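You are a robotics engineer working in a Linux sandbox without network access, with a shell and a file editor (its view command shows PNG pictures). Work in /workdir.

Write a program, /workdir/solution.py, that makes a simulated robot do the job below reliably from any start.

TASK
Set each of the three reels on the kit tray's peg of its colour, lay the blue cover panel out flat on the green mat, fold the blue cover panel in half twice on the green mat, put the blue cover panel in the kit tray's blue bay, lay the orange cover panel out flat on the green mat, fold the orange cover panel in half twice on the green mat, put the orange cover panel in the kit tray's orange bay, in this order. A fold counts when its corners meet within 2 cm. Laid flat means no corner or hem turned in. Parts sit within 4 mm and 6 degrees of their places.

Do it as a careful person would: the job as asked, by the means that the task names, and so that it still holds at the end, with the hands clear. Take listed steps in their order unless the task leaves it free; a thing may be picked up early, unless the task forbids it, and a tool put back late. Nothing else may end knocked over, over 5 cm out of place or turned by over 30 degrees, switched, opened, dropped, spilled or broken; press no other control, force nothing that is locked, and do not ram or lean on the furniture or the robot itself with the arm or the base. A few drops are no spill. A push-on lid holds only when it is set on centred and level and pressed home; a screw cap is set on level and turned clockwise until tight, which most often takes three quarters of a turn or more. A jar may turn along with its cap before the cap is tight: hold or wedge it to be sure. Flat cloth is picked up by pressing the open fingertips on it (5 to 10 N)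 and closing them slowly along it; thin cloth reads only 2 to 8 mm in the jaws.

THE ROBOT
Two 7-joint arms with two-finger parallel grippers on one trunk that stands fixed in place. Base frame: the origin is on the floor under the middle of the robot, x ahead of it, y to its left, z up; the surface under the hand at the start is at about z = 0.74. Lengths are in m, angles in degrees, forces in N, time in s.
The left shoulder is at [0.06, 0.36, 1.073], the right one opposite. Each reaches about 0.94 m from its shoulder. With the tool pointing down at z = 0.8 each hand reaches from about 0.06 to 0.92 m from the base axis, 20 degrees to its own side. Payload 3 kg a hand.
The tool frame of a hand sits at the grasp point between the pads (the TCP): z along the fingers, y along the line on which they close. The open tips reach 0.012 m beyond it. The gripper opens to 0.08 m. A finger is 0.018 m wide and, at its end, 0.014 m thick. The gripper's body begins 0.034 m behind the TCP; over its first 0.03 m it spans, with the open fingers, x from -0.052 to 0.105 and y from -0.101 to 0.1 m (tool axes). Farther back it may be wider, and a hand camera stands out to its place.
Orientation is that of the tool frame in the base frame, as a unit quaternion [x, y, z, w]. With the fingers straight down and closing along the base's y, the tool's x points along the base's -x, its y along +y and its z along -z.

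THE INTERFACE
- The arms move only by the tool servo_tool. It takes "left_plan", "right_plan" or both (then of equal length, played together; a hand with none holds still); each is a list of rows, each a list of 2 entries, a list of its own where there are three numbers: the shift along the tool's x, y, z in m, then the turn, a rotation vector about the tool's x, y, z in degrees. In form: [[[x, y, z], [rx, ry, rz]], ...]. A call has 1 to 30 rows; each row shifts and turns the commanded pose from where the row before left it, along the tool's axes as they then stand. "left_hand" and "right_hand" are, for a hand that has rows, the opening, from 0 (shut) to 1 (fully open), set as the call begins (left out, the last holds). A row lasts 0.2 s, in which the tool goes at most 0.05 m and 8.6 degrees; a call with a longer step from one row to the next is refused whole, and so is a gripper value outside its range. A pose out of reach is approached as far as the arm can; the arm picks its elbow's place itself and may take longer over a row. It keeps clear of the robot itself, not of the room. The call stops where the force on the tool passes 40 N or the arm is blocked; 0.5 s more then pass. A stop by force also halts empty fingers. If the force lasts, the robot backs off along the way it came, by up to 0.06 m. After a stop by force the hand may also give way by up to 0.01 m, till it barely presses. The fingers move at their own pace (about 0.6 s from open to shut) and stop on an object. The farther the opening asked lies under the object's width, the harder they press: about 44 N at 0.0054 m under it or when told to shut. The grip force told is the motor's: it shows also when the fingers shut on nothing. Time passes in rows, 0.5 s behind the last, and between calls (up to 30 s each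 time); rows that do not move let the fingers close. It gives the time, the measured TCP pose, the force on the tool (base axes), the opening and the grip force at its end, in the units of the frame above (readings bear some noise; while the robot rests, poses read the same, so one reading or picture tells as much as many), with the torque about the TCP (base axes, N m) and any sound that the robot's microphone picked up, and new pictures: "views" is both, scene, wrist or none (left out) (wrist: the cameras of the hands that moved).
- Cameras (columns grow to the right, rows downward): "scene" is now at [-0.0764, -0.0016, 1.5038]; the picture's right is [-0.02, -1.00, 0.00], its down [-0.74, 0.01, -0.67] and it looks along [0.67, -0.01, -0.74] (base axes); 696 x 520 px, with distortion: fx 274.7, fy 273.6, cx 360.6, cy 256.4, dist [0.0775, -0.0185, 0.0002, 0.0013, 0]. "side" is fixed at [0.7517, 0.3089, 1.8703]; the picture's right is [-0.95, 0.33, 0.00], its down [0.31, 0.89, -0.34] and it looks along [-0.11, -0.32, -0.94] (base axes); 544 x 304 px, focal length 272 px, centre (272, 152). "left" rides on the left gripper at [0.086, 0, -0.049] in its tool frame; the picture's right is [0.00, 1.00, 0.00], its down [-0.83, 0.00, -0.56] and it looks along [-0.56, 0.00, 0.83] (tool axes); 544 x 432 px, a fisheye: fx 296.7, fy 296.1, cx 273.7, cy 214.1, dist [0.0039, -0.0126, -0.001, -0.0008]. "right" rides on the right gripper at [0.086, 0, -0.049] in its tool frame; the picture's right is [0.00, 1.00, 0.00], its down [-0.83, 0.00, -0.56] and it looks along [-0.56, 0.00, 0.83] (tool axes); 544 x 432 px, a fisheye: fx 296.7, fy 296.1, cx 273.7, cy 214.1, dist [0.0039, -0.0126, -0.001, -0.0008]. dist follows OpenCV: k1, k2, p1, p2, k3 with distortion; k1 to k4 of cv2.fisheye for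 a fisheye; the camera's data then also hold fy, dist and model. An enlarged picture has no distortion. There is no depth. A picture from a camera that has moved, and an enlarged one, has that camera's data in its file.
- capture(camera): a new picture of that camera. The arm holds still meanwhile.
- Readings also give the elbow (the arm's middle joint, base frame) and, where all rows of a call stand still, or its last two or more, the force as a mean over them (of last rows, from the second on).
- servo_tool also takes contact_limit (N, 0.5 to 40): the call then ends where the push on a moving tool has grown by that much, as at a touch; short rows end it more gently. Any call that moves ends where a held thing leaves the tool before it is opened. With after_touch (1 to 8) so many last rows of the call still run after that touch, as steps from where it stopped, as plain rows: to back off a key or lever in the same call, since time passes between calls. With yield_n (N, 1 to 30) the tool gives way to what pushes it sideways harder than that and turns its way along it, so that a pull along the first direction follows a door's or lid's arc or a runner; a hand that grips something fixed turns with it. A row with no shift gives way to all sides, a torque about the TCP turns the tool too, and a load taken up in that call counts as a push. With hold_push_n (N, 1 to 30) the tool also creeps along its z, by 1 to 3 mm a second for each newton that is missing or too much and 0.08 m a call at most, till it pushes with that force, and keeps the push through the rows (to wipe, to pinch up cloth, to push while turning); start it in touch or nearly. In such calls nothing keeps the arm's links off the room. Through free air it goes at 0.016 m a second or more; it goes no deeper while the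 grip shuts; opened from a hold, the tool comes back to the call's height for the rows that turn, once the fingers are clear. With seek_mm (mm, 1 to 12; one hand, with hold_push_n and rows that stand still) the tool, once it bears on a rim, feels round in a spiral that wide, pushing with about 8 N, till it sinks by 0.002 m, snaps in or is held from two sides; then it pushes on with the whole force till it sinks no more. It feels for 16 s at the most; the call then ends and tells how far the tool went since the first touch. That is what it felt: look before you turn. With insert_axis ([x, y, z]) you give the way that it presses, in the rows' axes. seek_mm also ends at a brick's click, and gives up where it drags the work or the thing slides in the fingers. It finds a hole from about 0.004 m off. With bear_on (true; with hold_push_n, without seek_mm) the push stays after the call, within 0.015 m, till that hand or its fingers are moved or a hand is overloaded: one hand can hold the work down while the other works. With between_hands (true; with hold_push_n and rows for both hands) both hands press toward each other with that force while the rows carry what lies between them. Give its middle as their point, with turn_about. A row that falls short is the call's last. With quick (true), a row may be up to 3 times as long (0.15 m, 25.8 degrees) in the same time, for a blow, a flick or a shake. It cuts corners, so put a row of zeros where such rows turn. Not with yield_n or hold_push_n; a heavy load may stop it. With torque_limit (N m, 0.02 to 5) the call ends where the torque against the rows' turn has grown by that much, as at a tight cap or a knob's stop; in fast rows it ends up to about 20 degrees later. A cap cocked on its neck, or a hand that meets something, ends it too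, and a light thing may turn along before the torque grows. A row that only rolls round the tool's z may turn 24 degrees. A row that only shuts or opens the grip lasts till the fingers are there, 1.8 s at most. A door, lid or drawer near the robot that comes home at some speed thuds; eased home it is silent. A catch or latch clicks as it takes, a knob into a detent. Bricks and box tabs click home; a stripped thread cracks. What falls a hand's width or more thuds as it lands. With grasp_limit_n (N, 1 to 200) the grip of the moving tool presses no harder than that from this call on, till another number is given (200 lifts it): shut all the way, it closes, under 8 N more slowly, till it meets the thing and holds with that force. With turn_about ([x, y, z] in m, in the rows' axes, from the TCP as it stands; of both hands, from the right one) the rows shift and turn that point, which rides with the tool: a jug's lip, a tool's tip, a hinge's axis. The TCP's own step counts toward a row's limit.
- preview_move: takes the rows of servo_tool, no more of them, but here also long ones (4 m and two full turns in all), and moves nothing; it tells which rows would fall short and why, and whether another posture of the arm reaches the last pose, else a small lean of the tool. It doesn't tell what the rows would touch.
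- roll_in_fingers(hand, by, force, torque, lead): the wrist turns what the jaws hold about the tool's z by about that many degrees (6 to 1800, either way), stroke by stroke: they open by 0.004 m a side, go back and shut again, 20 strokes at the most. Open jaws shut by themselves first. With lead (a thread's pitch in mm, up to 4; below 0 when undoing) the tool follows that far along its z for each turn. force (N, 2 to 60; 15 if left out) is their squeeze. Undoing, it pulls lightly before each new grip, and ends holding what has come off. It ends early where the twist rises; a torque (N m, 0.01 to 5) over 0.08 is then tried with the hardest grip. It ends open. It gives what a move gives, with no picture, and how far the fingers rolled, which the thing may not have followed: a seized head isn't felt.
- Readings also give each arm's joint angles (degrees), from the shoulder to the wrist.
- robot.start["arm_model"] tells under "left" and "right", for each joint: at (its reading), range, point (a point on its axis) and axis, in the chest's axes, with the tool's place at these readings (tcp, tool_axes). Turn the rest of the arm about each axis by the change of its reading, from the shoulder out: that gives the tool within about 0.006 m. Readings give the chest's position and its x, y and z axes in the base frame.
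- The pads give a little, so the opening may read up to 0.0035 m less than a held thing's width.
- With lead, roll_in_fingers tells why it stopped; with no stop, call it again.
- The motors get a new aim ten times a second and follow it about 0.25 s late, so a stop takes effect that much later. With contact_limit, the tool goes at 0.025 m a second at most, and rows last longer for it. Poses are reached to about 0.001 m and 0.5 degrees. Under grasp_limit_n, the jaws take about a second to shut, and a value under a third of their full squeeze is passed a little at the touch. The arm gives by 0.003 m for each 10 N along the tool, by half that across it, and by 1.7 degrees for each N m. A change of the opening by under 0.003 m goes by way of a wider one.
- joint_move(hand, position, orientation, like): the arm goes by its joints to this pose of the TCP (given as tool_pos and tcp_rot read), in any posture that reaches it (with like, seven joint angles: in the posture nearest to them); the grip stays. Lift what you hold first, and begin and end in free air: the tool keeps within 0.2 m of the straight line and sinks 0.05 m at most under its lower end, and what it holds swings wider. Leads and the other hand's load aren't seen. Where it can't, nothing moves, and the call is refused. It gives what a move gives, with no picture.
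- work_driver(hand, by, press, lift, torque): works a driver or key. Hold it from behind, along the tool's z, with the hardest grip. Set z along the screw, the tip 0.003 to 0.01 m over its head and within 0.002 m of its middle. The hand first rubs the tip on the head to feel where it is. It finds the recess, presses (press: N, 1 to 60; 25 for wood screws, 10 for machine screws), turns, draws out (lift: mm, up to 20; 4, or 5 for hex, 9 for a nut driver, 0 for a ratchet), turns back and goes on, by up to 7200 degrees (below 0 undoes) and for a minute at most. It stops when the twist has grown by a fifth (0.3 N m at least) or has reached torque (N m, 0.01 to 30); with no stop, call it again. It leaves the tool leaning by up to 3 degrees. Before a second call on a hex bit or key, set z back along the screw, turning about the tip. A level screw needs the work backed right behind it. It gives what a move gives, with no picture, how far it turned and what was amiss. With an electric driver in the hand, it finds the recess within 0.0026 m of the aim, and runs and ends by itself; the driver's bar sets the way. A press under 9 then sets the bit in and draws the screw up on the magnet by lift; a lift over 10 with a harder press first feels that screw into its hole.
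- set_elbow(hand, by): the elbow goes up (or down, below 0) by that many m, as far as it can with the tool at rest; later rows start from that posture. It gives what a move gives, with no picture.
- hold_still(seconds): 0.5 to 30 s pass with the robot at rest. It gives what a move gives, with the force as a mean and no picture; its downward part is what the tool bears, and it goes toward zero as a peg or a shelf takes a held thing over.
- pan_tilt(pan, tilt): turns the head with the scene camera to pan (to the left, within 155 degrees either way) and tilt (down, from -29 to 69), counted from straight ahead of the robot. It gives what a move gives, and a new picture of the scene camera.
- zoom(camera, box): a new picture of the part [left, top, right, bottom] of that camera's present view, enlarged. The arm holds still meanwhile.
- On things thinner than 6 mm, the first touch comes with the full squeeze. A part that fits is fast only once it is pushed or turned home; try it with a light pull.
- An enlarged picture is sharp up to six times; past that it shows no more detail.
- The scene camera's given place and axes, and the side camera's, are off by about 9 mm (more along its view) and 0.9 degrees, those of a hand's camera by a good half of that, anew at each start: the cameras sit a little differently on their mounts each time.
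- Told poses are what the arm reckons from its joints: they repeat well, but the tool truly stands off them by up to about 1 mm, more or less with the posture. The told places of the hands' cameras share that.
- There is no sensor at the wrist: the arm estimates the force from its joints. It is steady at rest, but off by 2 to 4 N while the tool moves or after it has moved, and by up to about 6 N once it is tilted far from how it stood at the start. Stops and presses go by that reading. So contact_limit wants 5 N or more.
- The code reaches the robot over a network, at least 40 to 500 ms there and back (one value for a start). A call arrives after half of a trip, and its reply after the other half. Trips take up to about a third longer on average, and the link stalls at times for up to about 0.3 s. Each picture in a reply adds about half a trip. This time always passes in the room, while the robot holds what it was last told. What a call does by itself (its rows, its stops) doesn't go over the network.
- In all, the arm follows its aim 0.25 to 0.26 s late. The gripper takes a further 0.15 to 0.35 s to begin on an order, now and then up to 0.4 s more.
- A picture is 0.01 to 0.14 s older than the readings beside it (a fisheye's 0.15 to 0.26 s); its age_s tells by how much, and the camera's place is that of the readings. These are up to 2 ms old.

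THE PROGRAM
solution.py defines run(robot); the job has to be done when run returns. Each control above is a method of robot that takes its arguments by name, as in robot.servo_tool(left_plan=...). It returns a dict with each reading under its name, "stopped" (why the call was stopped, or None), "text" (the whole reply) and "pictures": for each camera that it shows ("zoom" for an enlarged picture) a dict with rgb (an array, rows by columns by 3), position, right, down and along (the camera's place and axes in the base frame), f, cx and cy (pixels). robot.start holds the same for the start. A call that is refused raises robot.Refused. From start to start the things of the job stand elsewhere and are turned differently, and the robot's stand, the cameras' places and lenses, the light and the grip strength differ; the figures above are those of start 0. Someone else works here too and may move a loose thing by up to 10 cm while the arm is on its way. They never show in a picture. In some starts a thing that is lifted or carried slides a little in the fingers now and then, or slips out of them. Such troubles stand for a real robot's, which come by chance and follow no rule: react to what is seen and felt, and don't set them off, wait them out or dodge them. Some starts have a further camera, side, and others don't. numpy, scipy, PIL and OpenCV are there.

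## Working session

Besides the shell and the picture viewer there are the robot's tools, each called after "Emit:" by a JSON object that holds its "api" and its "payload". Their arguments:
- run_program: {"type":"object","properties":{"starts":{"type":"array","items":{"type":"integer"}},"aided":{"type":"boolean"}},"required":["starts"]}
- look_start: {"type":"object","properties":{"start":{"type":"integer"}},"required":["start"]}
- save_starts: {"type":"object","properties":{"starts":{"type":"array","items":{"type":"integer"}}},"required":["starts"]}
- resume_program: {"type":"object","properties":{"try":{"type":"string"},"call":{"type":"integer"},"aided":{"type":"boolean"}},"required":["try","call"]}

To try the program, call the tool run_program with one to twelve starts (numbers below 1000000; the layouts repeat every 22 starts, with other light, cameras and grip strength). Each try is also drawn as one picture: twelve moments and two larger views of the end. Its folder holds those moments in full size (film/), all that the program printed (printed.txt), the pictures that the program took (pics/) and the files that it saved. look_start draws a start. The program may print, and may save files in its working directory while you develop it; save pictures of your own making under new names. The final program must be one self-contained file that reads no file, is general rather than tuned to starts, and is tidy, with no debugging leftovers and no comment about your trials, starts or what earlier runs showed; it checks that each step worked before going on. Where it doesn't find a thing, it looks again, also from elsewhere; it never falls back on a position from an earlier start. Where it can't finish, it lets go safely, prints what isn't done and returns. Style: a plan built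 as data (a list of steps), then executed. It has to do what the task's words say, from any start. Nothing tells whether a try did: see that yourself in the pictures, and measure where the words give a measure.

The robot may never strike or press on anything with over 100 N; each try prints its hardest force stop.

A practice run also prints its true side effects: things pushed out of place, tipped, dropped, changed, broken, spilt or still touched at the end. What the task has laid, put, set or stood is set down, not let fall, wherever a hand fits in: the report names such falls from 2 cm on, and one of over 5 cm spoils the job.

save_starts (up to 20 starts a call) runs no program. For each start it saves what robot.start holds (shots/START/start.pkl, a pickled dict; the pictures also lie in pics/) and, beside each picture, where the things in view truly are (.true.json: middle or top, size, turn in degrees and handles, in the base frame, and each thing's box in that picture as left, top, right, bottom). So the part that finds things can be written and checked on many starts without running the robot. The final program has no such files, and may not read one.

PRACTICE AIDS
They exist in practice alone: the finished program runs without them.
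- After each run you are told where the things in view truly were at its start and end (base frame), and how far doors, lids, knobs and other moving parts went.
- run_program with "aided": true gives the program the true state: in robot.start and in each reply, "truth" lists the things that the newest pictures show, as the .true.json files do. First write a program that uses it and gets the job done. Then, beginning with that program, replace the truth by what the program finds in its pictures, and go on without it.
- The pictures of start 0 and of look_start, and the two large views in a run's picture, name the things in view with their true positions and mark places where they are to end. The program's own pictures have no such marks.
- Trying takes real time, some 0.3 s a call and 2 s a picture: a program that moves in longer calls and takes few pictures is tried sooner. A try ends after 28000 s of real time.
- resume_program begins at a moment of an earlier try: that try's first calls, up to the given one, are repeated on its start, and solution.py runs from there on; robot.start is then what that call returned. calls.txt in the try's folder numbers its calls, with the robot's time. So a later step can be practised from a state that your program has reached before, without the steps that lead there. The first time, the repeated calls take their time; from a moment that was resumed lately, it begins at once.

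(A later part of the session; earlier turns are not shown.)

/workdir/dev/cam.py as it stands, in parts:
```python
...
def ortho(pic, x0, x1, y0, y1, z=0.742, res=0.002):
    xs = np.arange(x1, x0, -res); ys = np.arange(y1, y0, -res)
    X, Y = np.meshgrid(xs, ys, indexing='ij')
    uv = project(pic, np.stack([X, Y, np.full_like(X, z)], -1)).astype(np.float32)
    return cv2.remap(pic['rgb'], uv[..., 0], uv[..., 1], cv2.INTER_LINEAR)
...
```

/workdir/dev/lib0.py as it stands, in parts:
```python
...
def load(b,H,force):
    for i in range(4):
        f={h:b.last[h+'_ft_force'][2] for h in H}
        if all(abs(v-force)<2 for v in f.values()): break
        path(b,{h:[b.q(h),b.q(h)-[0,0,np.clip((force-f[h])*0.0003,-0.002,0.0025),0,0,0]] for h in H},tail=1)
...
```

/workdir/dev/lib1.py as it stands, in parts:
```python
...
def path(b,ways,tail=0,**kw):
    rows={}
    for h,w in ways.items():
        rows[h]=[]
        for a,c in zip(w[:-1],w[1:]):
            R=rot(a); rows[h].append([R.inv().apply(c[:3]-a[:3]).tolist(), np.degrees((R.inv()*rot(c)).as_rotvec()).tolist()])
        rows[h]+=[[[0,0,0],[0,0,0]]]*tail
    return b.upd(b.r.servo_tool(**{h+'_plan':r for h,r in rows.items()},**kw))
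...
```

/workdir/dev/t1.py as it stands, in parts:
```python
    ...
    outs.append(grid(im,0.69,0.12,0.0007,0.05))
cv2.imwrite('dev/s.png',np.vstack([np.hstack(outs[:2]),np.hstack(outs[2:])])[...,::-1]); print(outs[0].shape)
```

Emit:
{"api": "run_program", "payload": {"starts": [18,40,62,84,106,128,150,172,194,216,238,260], "aided": true}}

```text
start 18: the program ran to its end; ended at 123 s after 75 calls; force stops 2, the hardest at 48 N; side effects: none; picture: runs/042_start18/film.png
truly, at the start (base frame, m): kit tray middle [0.573, -0.461, 0.775], turned 93.0 degrees; orange thread reel middle [0.721, -0.237, 0.765], turned -95.0 degrees; blue thread reel middle [0.789, -0.08, 0.765], turned 156.0 degrees; elastic reel middle [0.707, -0.064, 0.757], turned -94.0 degrees; blue cover panel middle [0.401, 0.231, 0.738], its own corners [[0.272, 0.398, 0.693], [0.281, 0.058, 0.713], [0.547, 0.068, 0.742], [0.524, 0.409, 0.741]], 98% lying open; green mat top [0.49, -0.085, 0.742], turned -90.0 degrees; kit tray's blue bay top [0.688, -0.454, 0.744], turned 93.0 degrees; orange cover panel middle [0.664, 0.266, 0.741], its own corners [[0.789, 0.074, 0.74], [0.827, 0.413, 0.74], [0.548, 0.452, 0.741], [0.51, 0.113, 0.743]], 100% lying open; kit tray's orange bay top [0.458, -0.467, 0.744], turned 93.0 degrees
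truly, at the end (base frame, m): kit tray middle [0.573, -0.461, 0.775], turned 93.0 degrees; orange thread reel middle [0.721, -0.237, 0.765], turned -95.0 degrees; blue thread reel middle [0.789, -0.08, 0.765], turned 156.0 degrees; elastic reel middle [0.707, -0.064, 0.757], turned -94.0 degrees; blue cover panel middle [0.572, -0.032, 0.749], its own corners [[0.665, 0.033, 0.741], [0.653, 0.035, 0.752], [0.622, 0.035, 0.742], [0.614, 0.044, 0.742]], 27% lying open; green mat top [0.49, -0.085, 0.742], turned -90.0 degrees; kit tray's blue bay top [0.688, -0.454, 0.744], turned 93.0 degrees; orange cover panel middle [0.753, 0.325, 0.74], its own corners [[0.878, 0.133, 0.74], [0.915, 0.473, 0.74], [0.636, 0.51, 0.741], [0.601, 0.171, 0.742]], 100% lying open; kit tray's orange bay top [0.458, -0.467, 0.744], turned 93.0 degrees
truly, parts that move: top grey cabinet drawer slides from 0 (shut) to 315 (open) mm: 0 at the start, 0 to 0 on the way, 0 at the end; second grey cabinet drawer slides from 0 (shut) to 315 (open) mm: 0 at the start, 0 to 0 on the way, 0 at the end
variant 0
PINCH 55.1:6:6.8/55.1:6:6.5 1.9:5:7.1/1.9:4:6.4 1.9:5:7.1/1.9:4:6.4 [33]
fold1[38] near -7,5 far -7,-1 ang 0.2 top 13
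SCOOP 56:6 46:9 34:9 26:4 18:14 11:9 3:9! w=2.7 [49]
held[52] @582,32 -40,-34,18 -32,-12,4 39,22,0 32,24,3 top 55 MAX 98
fold2[56] @640,45 31,-14,-1 14,-7,9 -19,9,0 -26,12,3 top 31 MAX 63
  pushing[63] @633,46 16,-14,4 16,-6,15 -12,8,0 -19,11,3 top 31 MAX 43
jog[1. 0.][65] @638,46 27,-13,-1 15,-6,10 -17,8,0 -24,12,3 top 31 MAX 57
  pushing[71] @638,33 27,0,0 14,0,11 -16,0,0 -23,-1,2 top 30 MAX 50
jog[-0.  1.][73] @638,37 27,-4,-1 15,-2,10 -16,-2,0 -24,7,0 top 30 MAX 52

start 40: the program ran to its end; ended at 127 s after 76 calls; force stops 1, the hardest at 40 N; side effects: none; picture: runs/042_start40/film.png
truly, at the start (base frame, m): kit tray middle [0.573, -0.461, 0.775], turned 93.0 degrees; orange thread reel middle [0.721, -0.237, 0.765], turned -95.0 degrees; blue thread reel middle [0.789, -0.08, 0.765], turned 156.0 degrees; elastic reel middle [0.707, -0.064, 0.757], turned -94.0 degrees; blue cover panel middle [0.401, 0.231, 0.738], its own corners [[0.272, 0.398, 0.693], [0.281, 0.058, 0.713], [0.547, 0.068, 0.742], [0.524, 0.409, 0.741]], 98% lying open; green mat top [0.49, -0.085, 0.742], turned -90.0 degrees; kit tray's blue bay top [0.688, -0.454, 0.744], turned 93.0 degrees; orange cover panel middle [0.664, 0.266, 0.741], its own corners [[0.789, 0.074, 0.74], [0.827, 0.413, 0.74], [0.548, 0.452, 0.741], [0.51, 0.113, 0.743]], 100% lying open; kit tray's orange bay top [0.458, -0.467, 0.744], turned 93.0 degrees
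truly, at the end (base frame, m): kit tray middle [0.573, -0.461, 0.775], turned 93.0 degrees; orange thread reel middle [0.721, -0.237, 0.765], turned -95.0 degrees; blue thread reel middle [0.789, -0.08, 0.765], turned 156.0 degrees; elastic reel middle [0.707, -0.064, 0.757], turned -94.0 degrees; blue cover panel middle [0.423, -0.042, 0.749], its own corners [[0.35, 0.036, 0.742], [0.367, 0.038, 0.743], [0.419, 0.035, 0.751], [0.357, 0.03, 0.743]], 25% lying open; green mat top [0.49, -0.085, 0.742], turned -90.0 degrees; kit tray's blue bay top [0.688, -0.454, 0.744], turned 93.0 degrees; orange cover panel middle [0.754, 0.325, 0.74], its own corners [[0.877, 0.132, 0.74], [0.917, 0.471, 0.74], [0.638, 0.511, 0.741], [0.599, 0.172, 0.741]], 100% lying open; kit tray's orange bay top [0.458, -0.467, 0.744], turned 93.0 degrees
truly, parts that move: top grey cabinet drawer slides from 0 (shut) to 315 (open) mm: 0 at the start, 0 to 0 on the way, 0 at the end; second grey cabinet drawer slides from 0 (shut) to 315 (open) mm: 0 at the start, 0 to 0 on the way, 0 at the end
variant 1
PINCH 55.0:9:6.4/55.0:6:6.6 1.9:8:6.5/2.1:6:6.6 1.9:7:6.5/1.9:6:6.6 [35]
fold1[40] near -20,-11 far -20,-5 ang -2.0 top 26
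SCOOP 55:6 46:5 37:5 27:5 18:6 9:5 2:5 w=1.9 [51]
held[54] @390,30 -41,9,0 -24,15,1 27,2,13 37,-27,32 top 56 MAX 92
fold2[58] @373,37 -24,2,0 -7,8,1 46,-2,9 -15,-7,1 top 45 MAX 71
  pushing[64] @378,37 -18,1,1 -12,8,1 43,-2,11 -14,-7,5 top 46 MAX 62
jog[-1.  0.][66] @374,37 -23,0,0 -8,8,1 46,-2,9 -16,-7,1 top 45 MAX 70
  pushing[72] @374,32 -24,1,0 -6,1,1 45,2,9 -17,-3,1 top 45 MAX 70
jog[0. 1.][74] @373,35 -23,1,0 -6,3,1 46,0,9 -16,-5,1 top 45 MAX 70

start 62: the program ran to its end; ended at 126 s after 77 calls; force stops 2, the hardest at 60 N; side effects: none; picture: runs/042_start62/film.png
truly, at the start (base frame, m): kit tray middle [0.573, -0.461, 0.775], turned 93.0 degrees; orange thread reel middle [0.721, -0.237, 0.765], turned -95.0 degrees; blue thread reel middle [0.789, -0.08, 0.765], turned 156.0 degrees; elastic reel middle [0.707, -0.064, 0.757], turned -94.0 degrees; blue cover panel middle [0.401, 0.231, 0.738], its own corners [[0.272, 0.398, 0.693], [0.281, 0.058, 0.713], [0.547, 0.068, 0.742], [0.524, 0.409, 0.741]], 98% lying open; green mat top [0.49, -0.085, 0.742], turned -90.0 degrees; kit tray's blue bay top [0.688, -0.454, 0.744], turned 93.0 degrees; orange cover panel middle [0.664, 0.266, 0.741], its own corners [[0.789, 0.074, 0.74], [0.827, 0.413, 0.74], [0.548, 0.452, 0.741], [0.51, 0.113, 0.743]], 100% lying open; kit tray's orange bay top [0.458, -0.467, 0.744], turned 93.0 degrees
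truly, at the end (base frame, m): kit tray middle [0.573, -0.461, 0.775], turned 93.0 degrees; orange thread reel middle [0.721, -0.237, 0.765], turned -95.0 degrees; blue thread reel middle [0.789, -0.08, 0.765], turned 156.0 degrees; elastic reel middle [0.717, -0.067, 0.757], turned -96.0 degrees; blue cover panel middle [0.583, -0.048, 0.75], its own corners [[0.674, 0.015, 0.742], [0.662, 0.022, 0.744], [0.64, 0.028, 0.742], [0.611, 0.033, 0.745]], 27% lying open; green mat top [0.49, -0.085, 0.742], turned -90.0 degrees; kit tray's blue bay top [0.688, -0.454, 0.744], turned 93.0 degrees; orange cover panel middle [0.754, 0.325, 0.74], its own corners [[0.877, 0.132, 0.74], [0.917, 0.471, 0.74], [0.638, 0.511, 0.741], [0.6, 0.172, 0.74]], 100% lying open; kit tray's orange bay top [0.458, -0.467, 0.744], turned 93.0 degrees
truly, parts that move: top grey cabinet drawer slides from 0 (shut) to 315 (open) mm: 0 at the start, 0 to 0 on the way, 0 at the end; second grey cabinet drawer slides from 0 (shut) to 315 (open) mm: 0 at the start, 0 to 0 on the way, 0 at the end
variant 2
PINCH 55.1:9:6.6/55.1:8:6.2 1.9:7:6.7/2.3:8:6.1 1.9:7:6.7/1.9:8:6.1 [35]
fold1[40] near -12,6 far -13,2 ang -2.2 top 25
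SCOOP 55:6 46:9 37:8 27:6 17:28 10:11 2:2! w=2.3 [51]
held[54] @608,16 17,-24,44 -52,-14,35 32,19,0 2,20,6 top 57 MAX 98
fold2[58] @651,27 34,-13,-2 15,-7,3 -10,8,0 -40,11,5 top 48 MAX 78
  pushing[65] @639,29 12,-12,-1 11,-2,23 2,6,0 -27,8,5 top 51 MAX 44
jog[ 1. -0.][67] @647,29 26,-11,0 14,-3,7 -6,6,0 -35,8,3 top 47 MAX 64
  pushing[73] @646,20 28,-5,0 14,-1,9 -6,-1,0 -35,5,4 top 49 MAX 64
jog[0. 1.][75] @647,24 27,-10,0 15,-3,2 -7,3,0 -36,8,3 top 49 MAX 66

start 84: the program ran to its end; ended at 131 s after 75 calls; force stops 0; side effects: none; picture: runs/042_start84/film.png
truly, at the start (base frame, m): kit tray middle [0.573, -0.461, 0.775], turned 93.0 degrees; orange thread reel middle [0.721, -0.237, 0.765], turned -95.0 degrees; blue thread reel middle [0.789, -0.08, 0.765], turned 156.0 degrees; elastic reel middle [0.707, -0.064, 0.757], turned -94.0 degrees; blue cover panel middle [0.401, 0.231, 0.738], its own corners [[0.272, 0.398, 0.693], [0.281, 0.058, 0.713], [0.547, 0.068, 0.742], [0.524, 0.409, 0.741]], 98% lying open; green mat top [0.49, -0.085, 0.742], turned -90.0 degrees; kit tray's blue bay top [0.688, -0.454, 0.744], turned 93.0 degrees; orange cover panel middle [0.664, 0.266, 0.741], its own corners [[0.789, 0.074, 0.74], [0.827, 0.413, 0.74], [0.548, 0.452, 0.741], [0.51, 0.113, 0.743]], 100% lying open; kit tray's orange bay top [0.458, -0.467, 0.744], turned 93.0 degrees
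truly, at the end (base frame, m): kit tray middle [0.573, -0.461, 0.775], turned 93.0 degrees; orange thread reel middle [0.721, -0.237, 0.765], turned -95.0 degrees; blue thread reel middle [0.789, -0.08, 0.765], turned 156.0 degrees; elastic reel middle [0.707, -0.064, 0.757], turned -94.0 degrees; blue cover panel middle [0.419, -0.034, 0.748], its own corners [[0.342, 0.04, 0.743], [0.352, 0.043, 0.742], [0.345, 0.035, 0.749], [0.352, 0.036, 0.744]], 25% lying open; green mat top [0.49, -0.085, 0.742], turned -90.0 degrees; kit tray's blue bay top [0.688, -0.454, 0.744], turned 93.0 degrees; orange cover panel middle [0.754, 0.325, 0.74], its own corners [[0.878, 0.131, 0.74], [0.918, 0.471, 0.74], [0.638, 0.51, 0.741], [0.601, 0.172, 0.74]], 100% lying open; kit tray's orange bay top [0.458, -0.467, 0.744], turned 93.0 degrees
truly, parts that move: top grey cabinet drawer slides from 0 (shut) to 315 (open) mm: 0 at the start, 0 to 0 on the way, 0 at the end; second grey cabinet drawer slides from 0 (shut) to 315 (open) mm: 0 at the start, 0 to 0 on the way, 0 at the end
variant 3
PINCH 54.9:7:6.6/54.9:9:7.0 2.1:7:6.7/1.8:8:7.0 1.8:6:6.7/1.8:8:7.0 [34]
fold1[39] near -17,-10 far -17,-1 ang 0.6 top 14
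SCOOP 55:6 46:6 36:7 29:8 17:4 10:6 2:5 w=2.4 [50]
held[53] @364,40 -28,1,1 -13,6,0 38,-2,10 3,-5,28 top 45 MAX 67
fold2[57] @344,38 -8,2,1 7,8,0 -3,-4,8 5,-4,2 top 44 MAX 18
  pushing[63] @351,40 -1,1,1 -0,6,0 -1,-4,9 3,-4,2 top 45 MAX 13
jog[-1. -0.][65] @348,40 -5,1,1 3,6,0 -3,-4,7 4,-4,2 top 45 MAX 14
  pushing[71] @347,36 -5,2,1 4,2,0 -2,-2,6 4,-1,2 top 45 MAX 10
jog[-0.  1.][73] @348,38 -6,2,1 4,4,0 -3,-3,7 4,-3,2 top 45 MAX 13

start 106: the program ran to its end; ended at 171 s after 82 calls; force stops 3, the hardest at 52 N; side effects: none; picture: runs/042_start106/film.png
truly, at the start (base frame, m): kit tray middle [0.573, -0.461, 0.775], turned 93.0 degrees; orange thread reel middle [0.721, -0.237, 0.765], turned -95.0 degrees; blue thread reel middle [0.789, -0.08, 0.765], turned 156.0 degrees; elastic reel middle [0.707, -0.064, 0.757], turned -94.0 degrees; blue cover panel middle [0.401, 0.231, 0.738], its own corners [[0.272, 0.398, 0.693], [0.281, 0.058, 0.713], [0.547, 0.068, 0.742], [0.524, 0.409, 0.741]], 98% lying open; green mat top [0.49, -0.085, 0.742], turned -90.0 degrees; kit tray's blue bay top [0.688, -0.454, 0.744], turned 93.0 degrees; orange cover panel middle [0.664, 0.266, 0.741], its own corners [[0.789, 0.074, 0.74], [0.827, 0.413, 0.74], [0.548, 0.452, 0.741], [0.51, 0.113, 0.743]], 100% lying open; kit tray's orange bay top [0.458, -0.467, 0.744], turned 93.0 degrees
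truly, at the end (base frame, m): kit tray middle [0.573, -0.461, 0.775], turned 93.0 degrees; orange thread reel middle [0.721, -0.237, 0.765], turned -95.0 degrees; blue thread reel middle [0.789, -0.08, 0.765], turned 156.0 degrees; elastic reel middle [0.707, -0.064, 0.757], turned -94.0 degrees; blue cover panel middle [0.567, -0.03, 0.747], its own corners [[0.659, 0.041, 0.74], [0.626, 0.044, 0.753], [0.632, 0.048, 0.742], [0.615, 0.053, 0.745]], 27% lying open; green mat top [0.49, -0.085, 0.742], turned -90.0 degrees; kit tray's blue bay top [0.688, -0.454, 0.744], turned 93.0 degrees; orange cover panel middle [0.752, 0.326, 0.74], its own corners [[0.876, 0.133, 0.74], [0.916, 0.472, 0.74], [0.636, 0.512, 0.741], [0.598, 0.173, 0.74]], 100% lying open; kit tray's orange bay top [0.458, -0.467, 0.744], turned 93.0 degrees
truly, parts that move: top grey cabinet drawer slides from 0 (shut) to 315 (open) mm: 0 at the start, 0 to 0 on the way, 0 at the end; second grey cabinet drawer slides from 0 (shut) to 315 (open) mm: 0 at the start, 0 to 0 on the way, 0 at the end
variant 4
PINCH 55.0:9:6.6/54.9:7:6.6 2.0:6:6.6/2.0:6:6.6 1.7:6:6.7/2.0:7:6.6 [36]
fold1[41] near -6,8 far -5,0 ang 0.8 top 14
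SCOOP 55:8 46:9 36:10 27:7 20:10 7:11! 2:-1! w=2.2 [54]
held[57] @594,48 -29,4,22 -32,-14,8 37,1,0 22,10,3 top 38 MAX 71
fold2[61] @634,48 26,-7,0 -6,-5,9 -2,1,0 -17,10,2 top 38 MAX 46
  pushing[69] @632,48 17,-5,4 -4,-5,8 0,1,0 -15,10,2 top 38 MAX 35
jog[1. 0.][71] @634,48 25,-7,-2 -6,-4,9 -2,1,0 -17,10,2 top 38 MAX 45
  pushing[78] @632,41 24,0,7 -9,-1,26 1,0,0 -15,1,2 top 38 MAX 39
jog[-0.  1.][80] @633,46 26,-5,-2 -7,-3,11 -1,2,0 -18,6,3 top 37 MAX 46

start 128: the program ran to its end; ended at 124 s after 75 calls; force stops 1, the hardest at 40 N; side effects: none; picture: runs/042_start128/film.png
truly, at the start (base frame, m): kit tray middle [0.573, -0.461, 0.775], turned 93.0 degrees; orange thread reel middle [0.721, -0.237, 0.765], turned -95.0 degrees; blue thread reel middle [0.789, -0.08, 0.765], turned 156.0 degrees; elastic reel middle [0.707, -0.064, 0.757], turned -94.0 degrees; blue cover panel middle [0.401, 0.231, 0.738], its own corners [[0.272, 0.398, 0.693], [0.281, 0.058, 0.713], [0.547, 0.068, 0.742], [0.524, 0.409, 0.741]], 98% lying open; green mat top [0.49, -0.085, 0.742], turned -90.0 degrees; kit tray's blue bay top [0.688, -0.454, 0.744], turned 93.0 degrees; orange cover panel middle [0.664, 0.266, 0.741], its own corners [[0.789, 0.074, 0.74], [0.827, 0.413, 0.74], [0.548, 0.452, 0.741], [0.51, 0.113, 0.743]], 100% lying open; kit tray's orange bay top [0.458, -0.467, 0.744], turned 93.0 degrees
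truly, at the end (base frame, m): kit tray middle [0.573, -0.461, 0.775], turned 93.0 degrees; orange thread reel middle [0.721, -0.237, 0.765], turned -95.0 degrees; blue thread reel middle [0.789, -0.08, 0.765], turned 156.0 degrees; elastic reel middle [0.707, -0.064, 0.757], turned -94.0 degrees; blue cover panel middle [0.422, -0.025, 0.748], its own corners [[0.356, 0.057, 0.742], [0.345, 0.045, 0.744], [0.386, 0.069, 0.751], [0.352, 0.044, 0.745]], 28% lying open; green mat top [0.49, -0.085, 0.742], turned -90.0 degrees; kit tray's blue bay top [0.688, -0.454, 0.744], turned 93.0 degrees; orange cover panel middle [0.754, 0.324, 0.74], its own corners [[0.88, 0.132, 0.74], [0.915, 0.472, 0.74], [0.636, 0.509, 0.741], [0.603, 0.169, 0.742]], 100% lying open; kit tray's orange bay top [0.458, -0.467, 0.744], turned 93.0 degrees
truly, parts that move: top grey cabinet drawer slides from 0 (shut) to 315 (open) mm: 0 at the start, 0 to 0 on the way, 0 at the end; second grey cabinet drawer slides from 0 (shut) to 315 (open) mm: 0 at the start, 0 to 0 on the way, 0 at the end
variant 5
PINCH 55.1:7:6.6/54.9:7:6.4 1.8:6:6.6/2.1:9:6.4 1.8:6:6.6/1.8:7:6.4 [33]
fold1[38] near 10,7 far 14,-14 ang 0.0 top 17
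SCOOP 55:8 46:7 37:6 28:5 17:5 12:7 3:6 w=3.1 [50]
held[53] @378,47 -23,11,5 -34,-2,2 20,17,39 37,-25,41 top 51 MAX 84
fold2[57] @358,56 -3,2,2 -14,-11,2 25,20,4 -7,-12,3 top 42 MAX 50
  pushing[63] @358,56 -3,2,2 -14,-11,1 25,20,4 -7,-12,3 top 42 MAX 50
jog[-1. -0.][65] @358,56 -3,2,2 -14,-11,1 25,20,4 -7,-12,3 top 42 MAX 50
  pushing[71] @361,44 -6,1,3 -16,1,2 31,-0,11 -8,-1,16 top 41 MAX 48
jog[-0.  1.][73] @360,54 -4,3,0 -15,-9,2 26,15,9 -8,-10,3 top 41 MAX 48

start 150: the program ran to its end; ended at 126 s after 76 calls; force stops 3, the hardest at 40 N; side effects: none; picture: runs/042_start150/film.png
truly, at the start (base frame, m): kit tray middle [0.573, -0.46, 0.775], turned 93.0 degrees; orange thread reel middle [0.721, -0.237, 0.765], turned -95.0 degrees; blue thread reel middle [0.789, -0.08, 0.765], turned 156.0 degrees; elastic reel middle [0.707, -0.064, 0.757], turned -94.0 degrees; blue cover panel middle [0.401, 0.231, 0.738], its own corners [[0.272, 0.398, 0.693], [0.281, 0.058, 0.713], [0.547, 0.069, 0.742], [0.524, 0.409, 0.741]], 98% lying open; green mat top [0.49, -0.085, 0.742], turned -90.0 degrees; kit tray's blue bay top [0.689, -0.454, 0.744], turned 93.0 degrees; orange cover panel middle [0.664, 0.266, 0.741], its own corners [[0.789, 0.074, 0.74], [0.827, 0.413, 0.74], [0.547, 0.452, 0.741], [0.51, 0.113, 0.743]], 100% lying open; kit tray's orange bay top [0.458, -0.467, 0.744], turned 93.0 degrees
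truly, at the end (base frame, m): kit tray middle [0.573, -0.46, 0.775], turned 93.0 degrees; orange thread reel middle [0.721, -0.237, 0.765], turned -95.0 degrees; blue thread reel middle [0.789, -0.08, 0.765], turned 156.0 degrees; elastic reel middle [0.707, -0.064, 0.757], turned -94.0 degrees; blue cover panel middle [0.441, -0.014, 0.754], its own corners [[0.413, 0.06, 0.748], [0.33, 0.014, 0.742], [0.379, 0.06, 0.746], [0.379, 0.043, 0.754]], 28% lying open; green mat top [0.49, -0.085, 0.742], turned -90.0 degrees; kit tray's blue bay top [0.689, -0.454, 0.744], turned 93.0 degrees; orange cover panel middle [0.754, 0.325, 0.74], its own corners [[0.877, 0.132, 0.74], [0.917, 0.471, 0.74], [0.638, 0.512, 0.741], [0.599, 0.173, 0.741]], 100% lying open; kit tray's orange bay top [0.458, -0.467, 0.744], turned 93.0 degrees
truly, parts that move: top grey cabinet drawer slides from 0 (shut) to 315 (open) mm: 0 at the start, 0 to 0 on the way, 0 at the end; second grey cabinet drawer slides from 0 (shut) to 315 (open) mm: 0 at the start, 0 to 0 on the way, 0 at the end
variant 6
PINCH 55.0:6:6.3/55.0:7:6.9 2.0:6:6.2/2.0:5:7.0 2.0:6:6.2/2.0:5:7.0 [33]
fold1[38] near -24,-24 far -25,0 ang -2.0 top 15
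SCOOP 55:6 46:8 36:5 26:21 18:13 9:-1! 2:1! w=2.0 [50]
held[53] @552,50 28,-10,18 -177,9,21 89,-3,0 60,2,3 top 35 MAX 267
fold2[57] @564,46 67,-24,9 -191,13,20 77,3,0 48,8,3 top 34 MAX 269
  pushing[63] @371,16 26,-19,46 -40,0,0 7,17,13 6,1,31 top 47 MAX 83
jog[ 1. -0.][65] @375,44 38,16,5 -45,-28,0 3,14,4 4,-2,12 top 37 MAX 94
  pushing[72] @376,41 37,19,5 -44,-38,1 4,18,4 4,2,12 top 37 MAX 100
jog[0. 1.][74] @375,44 38,16,5 -45,-30,0 4,16,4 4,-1,12 top 37 MAX 95

start 172: the program ran to its end; ended at 141 s after 76 calls; force stops 2, the hardest at 45 N; side effects: none; picture: runs/042_start172/film.png
truly, at the start (base frame, m): kit tray middle [0.573, -0.461, 0.775], turned 93.0 degrees; orange thread reel middle [0.721, -0.237, 0.765], turned -95.0 degrees; blue thread reel middle [0.789, -0.08, 0.765], turned 156.0 degrees; elastic reel middle [0.707, -0.064, 0.757], turned -94.0 degrees; blue cover panel middle [0.401, 0.231, 0.738], its own corners [[0.272, 0.398, 0.693], [0.281, 0.058, 0.713], [0.547, 0.068, 0.742], [0.524, 0.409, 0.741]], 98% lying open; green mat top [0.49, -0.085, 0.742], turned -90.0 degrees; kit tray's blue bay top [0.688, -0.454, 0.744], turned 93.0 degrees; orange cover panel middle [0.664, 0.266, 0.741], its own corners [[0.789, 0.074, 0.74], [0.827, 0.413, 0.74], [0.548, 0.452, 0.741], [0.51, 0.113, 0.743]], 100% lying open; kit tray's orange bay top [0.458, -0.467, 0.744], turned 93.0 degrees
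truly, at the end (base frame, m): kit tray middle [0.573, -0.461, 0.775], turned 93.0 degrees; orange thread reel middle [0.721, -0.237, 0.765], turned -95.0 degrees; blue thread reel middle [0.789, -0.08, 0.765], turned 156.0 degrees; elastic reel middle [0.707, -0.064, 0.757], turned -94.0 degrees; blue cover panel middle [0.423, -0.034, 0.748], its own corners [[0.376, 0.064, 0.742], [0.366, 0.041, 0.743], [0.348, 0.031, 0.749], [0.338, 0.025, 0.742]], 28% lying open; green mat top [0.49, -0.085, 0.742], turned -90.0 degrees; kit tray's blue bay top [0.688, -0.454, 0.744], turned 93.0 degrees; orange cover panel middle [0.754, 0.326, 0.74], its own corners [[0.877, 0.133, 0.74], [0.917, 0.472, 0.74], [0.638, 0.512, 0.741], [0.6, 0.173, 0.742]], 100% lying open; kit tray's orange bay top [0.458, -0.467, 0.744], turned 93.0 degrees
truly, parts that move: top grey cabinet drawer slides from 0 (shut) to 315 (open) mm: 0 at the start, 0 to 0 on the way, 0 at the end; second grey cabinet drawer slides from 0 (shut) to 315 (open) mm: 0 at the start, 0 to 0 on the way, 0 at the end
variant 7
PINCH 55.0:7:6.4/55.0:9:6.6 12.0:6:6.4/2.2:6:6.6 8.8:6:6.4/2.2:7:6.6 [34]
fold1[39] near -19,-9 far -20,3 ang -2.9 top 23
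SCOOP 55:6 47:2 41:-5 32:-1! 18:5 10:5 2:5 w=2.0 [51]
held[54] @396,41 -16,36,0 -32,6,1 28,-22,44 22,-19,34 top 46 MAX 85
fold2[58] @358,46 22,32,0 7,2,1 -10,-14,14 -18,-18,0 top 28 MAX 64
  pushing[64] @358,46 22,32,0 7,2,1 -10,-14,14 -18,-18,0 top 28 MAX 64
jog[-1.  0.][66] @358,46 22,32,0 7,2,1 -10,-14,14 -18,-18,0 top 28 MAX 64
  pushing[72] @358,25 18,1,1 7,2,1 -11,-1,24 -14,-1,6 top 28 MAX 37
jog[0. 1.][74] @357,40 19,24,0 9,1,1 -9,-9,7 -19,-15,0 top 28 MAX 54

start 194: the program ran to its end; ended at 132 s after 74 calls; force stops 1, the hardest at 45 N; side effects: none; picture: runs/042_start194/film.png
truly, at the start (base frame, m): kit tray middle [0.573, -0.46, 0.775], turned 93.0 degrees; orange thread reel middle [0.721, -0.237, 0.765], turned -95.0 degrees; blue thread reel middle [0.789, -0.08, 0.765], turned 156.0 degrees; elastic reel middle [0.707, -0.064, 0.757], turned -94.0 degrees; blue cover panel middle [0.401, 0.231, 0.738], its own corners [[0.272, 0.398, 0.693], [0.281, 0.058, 0.713], [0.547, 0.069, 0.742], [0.524, 0.409, 0.741]], 98% lying open; green mat top [0.49, -0.085, 0.742], turned -90.0 degrees; kit tray's blue bay top [0.689, -0.454, 0.744], turned 93.0 degrees; orange cover panel middle [0.664, 0.266, 0.741], its own corners [[0.789, 0.074, 0.74], [0.827, 0.413, 0.74], [0.547, 0.452, 0.741], [0.51, 0.113, 0.743]], 100% lying open; kit tray's orange bay top [0.458, -0.467, 0.744], turned 93.0 degrees
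truly, at the end (base frame, m): kit tray middle [0.573, -0.46, 0.775], turned 93.0 degrees; orange thread reel middle [0.721, -0.237, 0.765], turned -95.0 degrees; blue thread reel middle [0.789, -0.08, 0.765], turned 156.0 degrees; elastic reel middle [0.707, -0.064, 0.757], turned -94.0 degrees; blue cover panel middle [0.569, -0.034, 0.747], its own corners [[0.663, 0.027, 0.74], [0.627, 0.043, 0.752], [0.635, 0.047, 0.742], [0.618, 0.053, 0.746]], 27% lying open; green mat top [0.49, -0.085, 0.742], turned -90.0 degrees; kit tray's blue bay top [0.689, -0.454, 0.744], turned 93.0 degrees; orange cover panel middle [0.754, 0.324, 0.74], its own corners [[0.879, 0.132, 0.74], [0.917, 0.472, 0.74], [0.637, 0.509, 0.741], [0.602, 0.17, 0.742]], 100% lying open; kit tray's orange bay top [0.458, -0.467, 0.744], turned 93.0 degrees
truly, parts that move: top grey cabinet drawer slides from 0 (shut) to 315 (open) mm: 0 at the start, 0 to 0 on the way, 0 at the end; second grey cabinet drawer slides from 0 (shut) to 315 (open) mm: 0 at the start, 0 to 0 on the way, 0 at the end
variant 8
PINCH 55.0:7:6.7/55.0:10:6.9 1.8:5:6.5/1.8:7:6.9 1.6:6:6.5/1.6:5:6.9 [33]
fold1[38] near -9,3 far -8,-1 ang -0.2 top 13
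SCOOP 55:6 47:8 37:9 26:7 17:10 10:19 3:4 w=2.8 [49]
held[52] @592,41 -36,-8,14 -37,-12,5 44,7,0 27,13,5 top 44 MAX 83
fold2[56] @637,42 28,-17,-2 -11,-0,12 -1,6,0 -18,12,6 top 34 MAX 55
  pushing[62] @633,43 16,-16,2 -7,-1,10 3,5,0 -14,11,5 top 34 MAX 40
jog[ 1. -0.][64] @636,42 27,-17,-2 -10,-0,11 -0,6,0 -17,12,6 top 34 MAX 53
  pushing[70] @634,26 26,-3,26 -12,3,42 0,1,0 -15,1,2 top 42 MAX 48
jog[0. 1.][72] @636,42 27,-15,-2 -9,1,10 -1,5,0 -18,11,4 top 34 MAX 52

start 216: the program ran to its end; ended at 130 s after 78 calls; force stops 2, the hardest at 40 N; side effects: none; picture: runs/042_start216/film.png
truly, at the start (base frame, m): kit tray middle [0.573, -0.461, 0.775], turned 93.0 degrees; orange thread reel middle [0.721, -0.237, 0.765], turned -95.0 degrees; blue thread reel middle [0.789, -0.08, 0.765], turned 156.0 degrees; elastic reel middle [0.707, -0.064, 0.757], turned -94.0 degrees; blue cover panel middle [0.401, 0.231, 0.738], its own corners [[0.272, 0.398, 0.693], [0.281, 0.058, 0.713], [0.547, 0.068, 0.742], [0.524, 0.409, 0.741]], 98% lying open; green mat top [0.49, -0.085, 0.742], turned -90.0 degrees; kit tray's blue bay top [0.688, -0.454, 0.744], turned 93.0 degrees; orange cover panel middle [0.664, 0.266, 0.741], its own corners [[0.789, 0.074, 0.74], [0.827, 0.413, 0.74], [0.548, 0.452, 0.741], [0.51, 0.113, 0.743]], 100% lying open; kit tray's orange bay top [0.458, -0.467, 0.744], turned 93.0 degrees
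truly, at the end (base frame, m): kit tray middle [0.573, -0.461, 0.775], turned 93.0 degrees; orange thread reel middle [0.721, -0.237, 0.765], turned -95.0 degrees; blue thread reel middle [0.789, -0.08, 0.765], turned 156.0 degrees; elastic reel middle [0.707, -0.064, 0.757], turned -94.0 degrees; blue cover panel middle [0.452, -0.045, 0.747], its own corners [[0.38, 0.033, 0.742], [0.386, 0.026, 0.743], [0.374, 0.03, 0.742], [0.388, 0.033, 0.742]], 27% lying open; green mat top [0.49, -0.085, 0.742], turned -90.0 degrees; kit tray's blue bay top [0.688, -0.454, 0.744], turned 93.0 degrees; orange cover panel middle [0.754, 0.326, 0.74], its own corners [[0.878, 0.133, 0.74], [0.917, 0.472, 0.74], [0.638, 0.512, 0.741], [0.599, 0.173, 0.74]], 100% lying open; kit tray's orange bay top [0.458, -0.467, 0.744], turned 93.0 degrees
truly, parts that move: top grey cabinet drawer slides from 0 (shut) to 315 (open) mm: 0 at the start, 0 to 0 on the way, 0 at the end; second grey cabinet drawer slides from 0 (shut) to 315 (open) mm: 0 at the start, 0 to 0 on the way, 0 at the end
variant 9
PINCH 55.1:7:6.5/55.1:8:5.6 1.9:7:6.4/1.9:6:5.6 1.9:6:6.5/1.9:7:5.7 [35]
fold1[40] near -6,8 far -6,-1 ang 1.0 top 13
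SCOOP 55:7 46:8 36:9 30:8 17:8 8:3 3:2! w=2.7 [51]
flipped[54] b 564,38,88 563,25,69 374,31,2 387,35,2 top 93 open 0.41 d 23 200 13 196 208 188
fold2[59] @382,32 -2,3,1 4,-5,2 -8,-1,1 5,3,0 top 22 MAX 14
  pushing[65] @382,32 -2,3,1 4,-5,2 -8,-1,1 5,3,0 top 22 MAX 14
jog[-1. -0.][67] @382,32 -2,3,1 4,-5,2 -8,-1,1 5,3,0 top 22 MAX 14
  pushing[74] @382,27 -2,1,2 4,-3,2 -8,0,1 6,2,0 top 20 MAX 13
jog[-0.  1.][76] @382,30 -2,3,0 4,-5,1 -8,-1,0 6,3,0 top 20 MAX 14

start 238: the program ran to its end; ended at 117 s after 69 calls; force stops 2, the hardest at 40 N; side effects: none; picture: runs/042_start238/film.png
truly, at the start (base frame, m): kit tray middle [0.573, -0.461, 0.775], turned 93.0 degrees; orange thread reel middle [0.721, -0.237, 0.765], turned -95.0 degrees; blue thread reel middle [0.789, -0.08, 0.765], turned 156.0 degrees; elastic reel middle [0.707, -0.064, 0.757], turned -94.0 degrees; blue cover panel middle [0.401, 0.231, 0.738], its own corners [[0.272, 0.398, 0.693], [0.281, 0.058, 0.713], [0.547, 0.068, 0.742], [0.524, 0.409, 0.741]], 98% lying open; green mat top [0.49, -0.085, 0.742], turned -90.0 degrees; kit tray's blue bay top [0.688, -0.454, 0.744], turned 93.0 degrees; orange cover panel middle [0.664, 0.266, 0.741], its own corners [[0.789, 0.074, 0.74], [0.827, 0.413, 0.74], [0.548, 0.452, 0.741], [0.51, 0.113, 0.743]], 100% lying open; kit tray's orange bay top [0.458, -0.467, 0.744], turned 93.0 degrees
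truly, at the end (base frame, m): kit tray middle [0.573, -0.461, 0.775], turned 93.0 degrees; orange thread reel middle [0.721, -0.237, 0.765], turned -95.0 degrees; blue thread reel middle [0.789, -0.08, 0.765], turned 156.0 degrees; elastic reel middle [0.707, -0.064, 0.757], turned -94.0 degrees; blue cover panel middle [0.45, -0.052, 0.747], its own corners [[0.379, 0.024, 0.743], [0.385, 0.02, 0.744], [0.371, 0.024, 0.742], [0.381, 0.026, 0.742]], 28% lying open; green mat top [0.49, -0.085, 0.742], turned -90.0 degrees; kit tray's blue bay top [0.688, -0.454, 0.744], turned 93.0 degrees; orange cover panel middle [0.753, 0.325, 0.74], its own corners [[0.879, 0.133, 0.74], [0.915, 0.473, 0.74], [0.635, 0.509, 0.741], [0.602, 0.17, 0.742]], 100% lying open; kit tray's orange bay top [0.458, -0.467, 0.744], turned 93.0 degrees
truly, parts that move: top grey cabinet drawer slides from 0 (shut) to 315 (open) mm: 0 at the start, 0 to 0 on the way, 0 at the end; second grey cabinet drawer slides from 0 (shut) to 315 (open) mm: 0 at the start, 0 to 0 on the way, 0 at the end
variant 10
PINCH 55.0:7:6.4/55.0:7:6.6 2.1:6:6.4/1.8:6:6.5 1.8:6:6.4/1.8:7:6.5 [35]
fold1[40] near -7,4 far -7,-0 ang -0.4 top 13
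SCOOP 55:6 46:6 37:5 27:4 21:6 10:13 4:2! w=3.7 [51]
flipped[54] b 574,38,90 570,33,75 370,24,2 381,26,2 top 90 open 0.42 d 16 213 11 212 222 202
fold2[59] @379,24 0,1,1 6,-3,2 -9,1,0 2,2,0 top 21 MAX 16
  pushing[65] @379,24 0,1,2 6,-3,2 -8,1,0 2,2,0 top 21 MAX 15
jog[-1.  0.][67] @379,24 0,1,1 6,-3,2 -8,1,0 2,2,0 top 21 MAX 15

start 260: the program ran to its end; ended at 154 s after 77 calls; force stops 2, the hardest at 40 N; side effects: none; picture: runs/042_start260/film.png
truly, at the start (base frame, m): kit tray middle [0.573, -0.461, 0.775], turned 93.0 degrees; orange thread reel middle [0.721, -0.237, 0.765], turned -95.0 degrees; blue thread reel middle [0.789, -0.08, 0.765], turned 156.0 degrees; elastic reel middle [0.707, -0.064, 0.757], turned -94.0 degrees; blue cover panel middle [0.401, 0.231, 0.738], its own corners [[0.272, 0.398, 0.693], [0.281, 0.058, 0.713], [0.547, 0.068, 0.742], [0.524, 0.409, 0.741]], 98% lying open; green mat top [0.49, -0.085, 0.742], turned -90.0 degrees; kit tray's blue bay top [0.688, -0.454, 0.744], turned 93.0 degrees; orange cover panel middle [0.664, 0.266, 0.741], its own corners [[0.789, 0.074, 0.74], [0.827, 0.413, 0.74], [0.548, 0.452, 0.741], [0.51, 0.113, 0.743]], 100% lying open; kit tray's orange bay top [0.458, -0.467, 0.744], turned 93.0 degrees
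truly, at the end (base frame, m): kit tray middle [0.573, -0.461, 0.775], turned 93.0 degrees; orange thread reel middle [0.721, -0.237, 0.765], turned -95.0 degrees; blue thread reel middle [0.789, -0.08, 0.765], turned 156.0 degrees; elastic reel middle [0.707, -0.064, 0.757], turned -94.0 degrees; blue cover panel middle [0.458, -0.057, 0.748], its own corners [[0.377, 0.012, 0.751], [0.382, 0.001, 0.749], [0.382, 0.011, 0.752], [0.397, 0.014, 0.743]], 26% lying open; green mat top [0.49, -0.085, 0.742], turned -90.0 degrees; kit tray's blue bay top [0.688, -0.454, 0.744], turned 93.0 degrees; orange cover panel middle [0.753, 0.325, 0.74], its own corners [[0.876, 0.132, 0.74], [0.917, 0.471, 0.74], [0.638, 0.512, 0.741], [0.598, 0.173, 0.74]], 100% lying open; kit tray's orange bay top [0.458, -0.467, 0.744], turned 93.0 degrees
truly, parts that move: top grey cabinet drawer slides from 0 (shut) to 315 (open) mm: 0 at the start, 0 to 0 on the way, 0 at the end; second grey cabinet drawer slides from 0 (shut) to 315 (open) mm: 0 at the start, 0 to 0 on the way, 0 at the end
variant 11
PINCH 55.1:9:6.2/54.9:6:6.3 1.8:7:6.3/1.8:3:6.3 1.8:5:6.3/1.8:3:6.3 [34]
fold1[39] near -9,5 far -7,1 ang 0.4 top 12
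SCOOP 56:6 46:6 37:8 27:5 21:8 10:2! 3:6! w=3.1 [51]
flipped[54] b 553,20,88 559,26,69 382,15,4 396,21,2 top 96 open 0.39 d 20 188 15 179 190 176
fold2[59] @384,10 -8,-2,0 -4,-12,0 -2,5,0 13,11,1 top 25 MAX 29
  pushing[65] @384,10 -8,-2,0 -4,-12,0 -2,5,0 13,11,1 top 25 MAX 29
jog[-1. -0.][67] @384,10 -8,-2,0 -4,-12,0 -2,5,0 13,11,1 top 25 MAX 29
  pushing[73] @384,-4 -11,0,18 -4,-5,16 0,2,9 14,2,2 top 30 MAX 30
jog[-0.  1.][75] @384,10 -8,3,9 -3,-8,7 -3,1,10 13,5,1 top 24 MAX 22
```

```bash
cd /workdir
cat > dev/tab.py <<'E'
import json,glob,numpy as np
def tr(s):
    d={}
    for f in glob.glob(f'shots/{s}/pics/*.true.json'):
        j=json.load(open(f)); j=j if isinstance(j,list) else j.get('things',j)
        for t in j: d[t['name']]=t
    return d
if __name__=='__main__':
  for s in range(22):
    d=tr(s); m=np.array(d['green mat']['top'][:2]); t=d['kit tray']
    R=lambda p:(np.hypot(p[0]-.06,p[1]+.36),np.hypot(p[0]-.06,p[1]-.36))
    f=lambda p:f'{p[0]*100:.0f},{p[1]*100:.0f}'
    print(s,'mat',f(m),'tray',f(t['centre']),'rel',f(np.array(t['centre'][:2])-m),[v for k,v in t.items() if 'turn' in k or 'yaw' in k],'bays',*[f(d[f"kit tray's {c} bay"]['top'])+f"({R(d[f'''kit tray's {c} bay''']['top'])[0]*100:.0f})" for c in('blue','orange')],'| reels',*[f(d[n]['centre'])+'(%.0f/%.0f)'%tuple(np.array(R(d[n]['centre']))*100) for n in('orange thread reel','blue thread reel','elastic reel') if n in d],'| B',f(np.array(d['blue cover panel']['centre'][:2])-m),'O',f(np.array(d['orange cover panel']['centre'][:2])-m))
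E
ls shots/0 shots/0/pics; python3 dev/tab.py; python3 -c "
import json;print(json.dumps(json.load(open('shots/0/pics/000_scene.true.json')))[:2500])"
```

```text
shots/0:
pics
start.pkl

shots/0/pics:
000_left.json
000_left.png
000_left.true.json
000_right.json
000_right.png
000_right.true.json
000_scene.json
000_scene.png
000_scene.true.json
000_side.json
000_side.png
000_side.true.json
0 mat 59,2 tray 66,-39 rel 7,-40 [120.0] bays 76,-33(70) 56,-45(50) | reels 60,-6(62/68) 89,-8(87/94) 88,2(90/88) | B -7,32 O 21,32
1 mat 44,-14 tray 57,-37 rel 13,-23 [-100.0] bays 46,-35(40) 69,-39(63) | reels 48,1(56/55) 78,-12(76/86) 69,-15(66/81) | B -8,33 O 15,34
2 mat 44,6 tray 56,-32 rel 12,-39 [68.0] bays 66,-36(60) 45,-28(40) | reels 71,-1(73/75) 52,5(62/55) 52,-5(56/62) | B -8,34 O 17,32
3 mat 54,-4 tray 55,-21 rel 1,-18 [-4.0] bays 54,-32(48) 56,-9(56) | reels 82,-1(84/84) 72,7(79/72) 78,-12(76/87) | B -8,31 O 15,30
4 mat 49,2 tray 61,-38 rel 12,-40 [113.0] bays 72,-34(66) 50,-43(45) | reels 54,-13(53/69) 85,6(89/84) 83,-4(84/87) | B -8,32 O 20,35
5 mat 54,-4 tray 59,-38 rel 5,-35 [96.0] bays 71,-37(65) 48,-40(42) | reels 84,-3(85/87) 81,-14(78/90) 57,-11(57/69) | B -7,35 O 20,35
6 mat 44,-4 tray 60,-41 rel 16,-38 [-95.0] bays 49,-40(43) 72,-42(66) | reels 63,-15(61/77) 66,-8(66/74) 73,2(77/75) | B -8,34 O 18,33
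7 mat 44,-4 tray 49,-41 rel 5,-37 [106.0] bays 60,-38(54) 38,-44(33) | reels 51,-16(49/69) 55,-3(59/62) 66,-11(65/76) | B -8,34 O 18,31
8 mat 54,-4 tray 60,-37 rel 6,-33 [-91.0] bays 48,-37(42) 71,-37(65) | reels 76,-4(77/80) 80,-13(78/89) 60,-14(58/74) | B -6,33 O 20,26
9 mat 49,2 tray 65,-32 rel 16,-33 [-132.0] bays 56,-24(52) 73,-39(67) | reels 70,16(83/67) 53,2(60/58) 76,2(80/78) | B -7,36 O 20,35
10 mat 59,-8 tray 70,-37 rel 10,-29 [92.0] bays 81,-37(75) 58,-38(52) | reels 85,-8(84/90) 78,-1(80/81) 61,-15(59/75) | B -8,30 O 17,30
11 mat 49,2 tray 58,-39 rel 9,-41 [-100.0] bays 47,-37(41) 70,-41(64) | reels 44,-11(45/60) 74,-3(76/78) 58,-8(60/68) | B -7,35 O 18,32
12 mat 49,-8 tray 64,-47 rel 15,-38 [-97.0] bays 52,-46(47) 75,-48(70) | reels 75,-9(74/83) 60,-12(59/72) 49,-20(46/70) | B -6,35 O 17,37
13 mat 49,2 tray 54,-36 rel 5,-37 [-80.0] bays 43,-38(37) 66,-34(60) | reels 71,7(78/71) 58,-10(58/70) 50,-6(53/60) | B -8,36 O 21,27
14 mat 49,2 tray 60,-39 rel 11,-41 [93.0] bays 72,-39(66) 49,-40(43) | reels 78,-7(77/83) 71,-9(71/79) 51,-11(51/65) | B -7,35 O 20,34
15 mat 49,2 tray 50,-18 rel 1,-20 [-173.0] bays 48,-7(51) 51,-30(46) | reels 80,3(83/81) 69,-18(66/83) 76,-15(73/87) | B -8,35 O 17,33
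16 mat 49,2 tray 59,-36 rel 10,-37 [-98.0] bays 47,-34(41) 70,-37(64) | reels 76,-7(76/82) 62,-15(60/75) 56,2(63/61) | B -7,37 O 15,26
17 mat 49,2 tray 62,-35 rel 14,-36 [113.0] bays 73,-30(67) 52,-39(46) | reels 47,-8(50/60) 55,2(62/59) 59,-11(59/71) | B -8,34 O 15,34
18 mat 49,-8 tray 57,-46 rel 8,-38 [93.0] bays 69,-45(63) 46,-47(41) | reels 72,-24(67/89) 79,-8(78/85) 71,-6(71/77) | B -9,32 O 17,35
19 mat 54,-4 tray 62,-36 rel 8,-32 [16.0] bays 65,-47(60) 59,-24(54) | reels 78,-9(77/85) 85,-6(84/89) 59,-0(64/64) | B -7,34 O 16,38
20 mat 59,2 tray 70,-40 rel 11,-41 [117.0] bays 80,-34(74) 59,-45(54) | reels 84,-13(81/92) 88,10(94/86) 65,-1(68/70) | B -8,31 O 21,31
21 mat 49,2 tray 65,-37 rel 16,-39 [-97.0] bays 54,-36(48) 77,-39(71) | reels 48,-4(53/58) 44,-16(43/64) 75,-1(77/78) | B -8,34 O 20,26
{"time_s": 0.0, "things": [{"name": "kit tray", "centre": [0.657, -0.388, 0.775], "size": [0.236, 0.412, 0.07], "yaw": 120.0, "tilt": 0, "foot_top_z": [0.74, 0.81], "box": [402, 207, 529, 301]}, {"name": "orange thread reel", "centre": [0.601, -0.057, 0.767], "size": [0.036, 0.036, 0.05], "yaw": 143.0, "tilt": 0, "foot_top_z": [0.742, 0.792], "box": [368, 250, 378, 267]}, {"name": "blue thread reel", "centre": [0.888, -0.082, 0.765], "size": [0.036, 0.036, 0.05], "yaw": -56.0, "tilt": 0, "foot_top_z": [0.74, 0.79], "box": [371, 203, 379, 217]}, {"name": "elastic reel", "centre": [0.875, 0.017, 0.757], "size": [0.05, 0.05, 0.034], "yaw": 139.0, "tilt": 0, "foot_top_z": [0.74, 0.774], "box": [346, 207, 358, 220]}, {"name": "blue cover panel", "centre": [0.517, 0.331, 0.74], "corners": [[0.664, 0.491, 0.741], [0.384, 0.517, 0.737], [0.377, 0.177, 0.711], [0.642, 0.15, 0.742]], "top_z": 0.743, "own_corners": [[0.384, 0.517, 0.737], [0.377, 0.177, 0.711], [0.642, 0.15, 0.742], [0.664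, 0.491, 0.741]], "lies_open": 1.0, "box": [192, 255, 318, 325]}, {"name": "green mat", "top": [0.59, 0.015, 0.742], "size": [0.39, 0.32], "yaw": -90.0}, {"name": "kit tray's blue bay", "top": [0.757, -0.331, 0.744], "size": [0.23, 0.175], "yaw": 120.0}, {"name": "orange cover panel", "centre": [0.797, 0.333, 0.741], "corners": [[0.959, 0.171, 0.74], [0.925, 0.51, 0.74], [0.644, 0.49, 0.743], [0.678, 0.152, 0.742]], "top_z": 0.744, "own_corners": [[0.959, 0.171, 0.74], [0.925, 0.51, 0.74], [0.644, 0.49, 0.743], [0.678, 0.152, 0.742]], "lies_open": 1.0, "box": [227, 206, 319, 258]}, {"name": "kit tray's orange bay", "top": [0.557, -0.446, 0.744], "size": [0.23, 0.175], "yaw": 120.0}]}
```

```bash
cd /workdir && python3 - <<'E'
import sys; sys.path.insert(0,'dev')
from cam import *
ims=[]
for s in (0,1,3,9,15,19,20,12):
    p=load(f'shots/{s}/pics/000_scene.png'); im=ortho(p,0.1,1.15,-0.75,0.7,res=0.003); cv2.putText(im,str(s),(5,20),0,0.7,(255,0,0),2); ims.append(im)
top=np.vstack([np.hstack(ims[:4]),np.hstack(ims[4:])])
r=[load(f'shots/{s}/pics/000_right.png')['rgb'] for s in (0,3,9,15)]
r=np.hstack(r); r=cv2.resize(r,(top.shape[1],int(r.shape[0]*top.shape[1]/r.shape[1])))
cv2.imwrite('dev/s.png',np.vstack([top,r])[...,::-1])
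E
```

```text
(no output)
```

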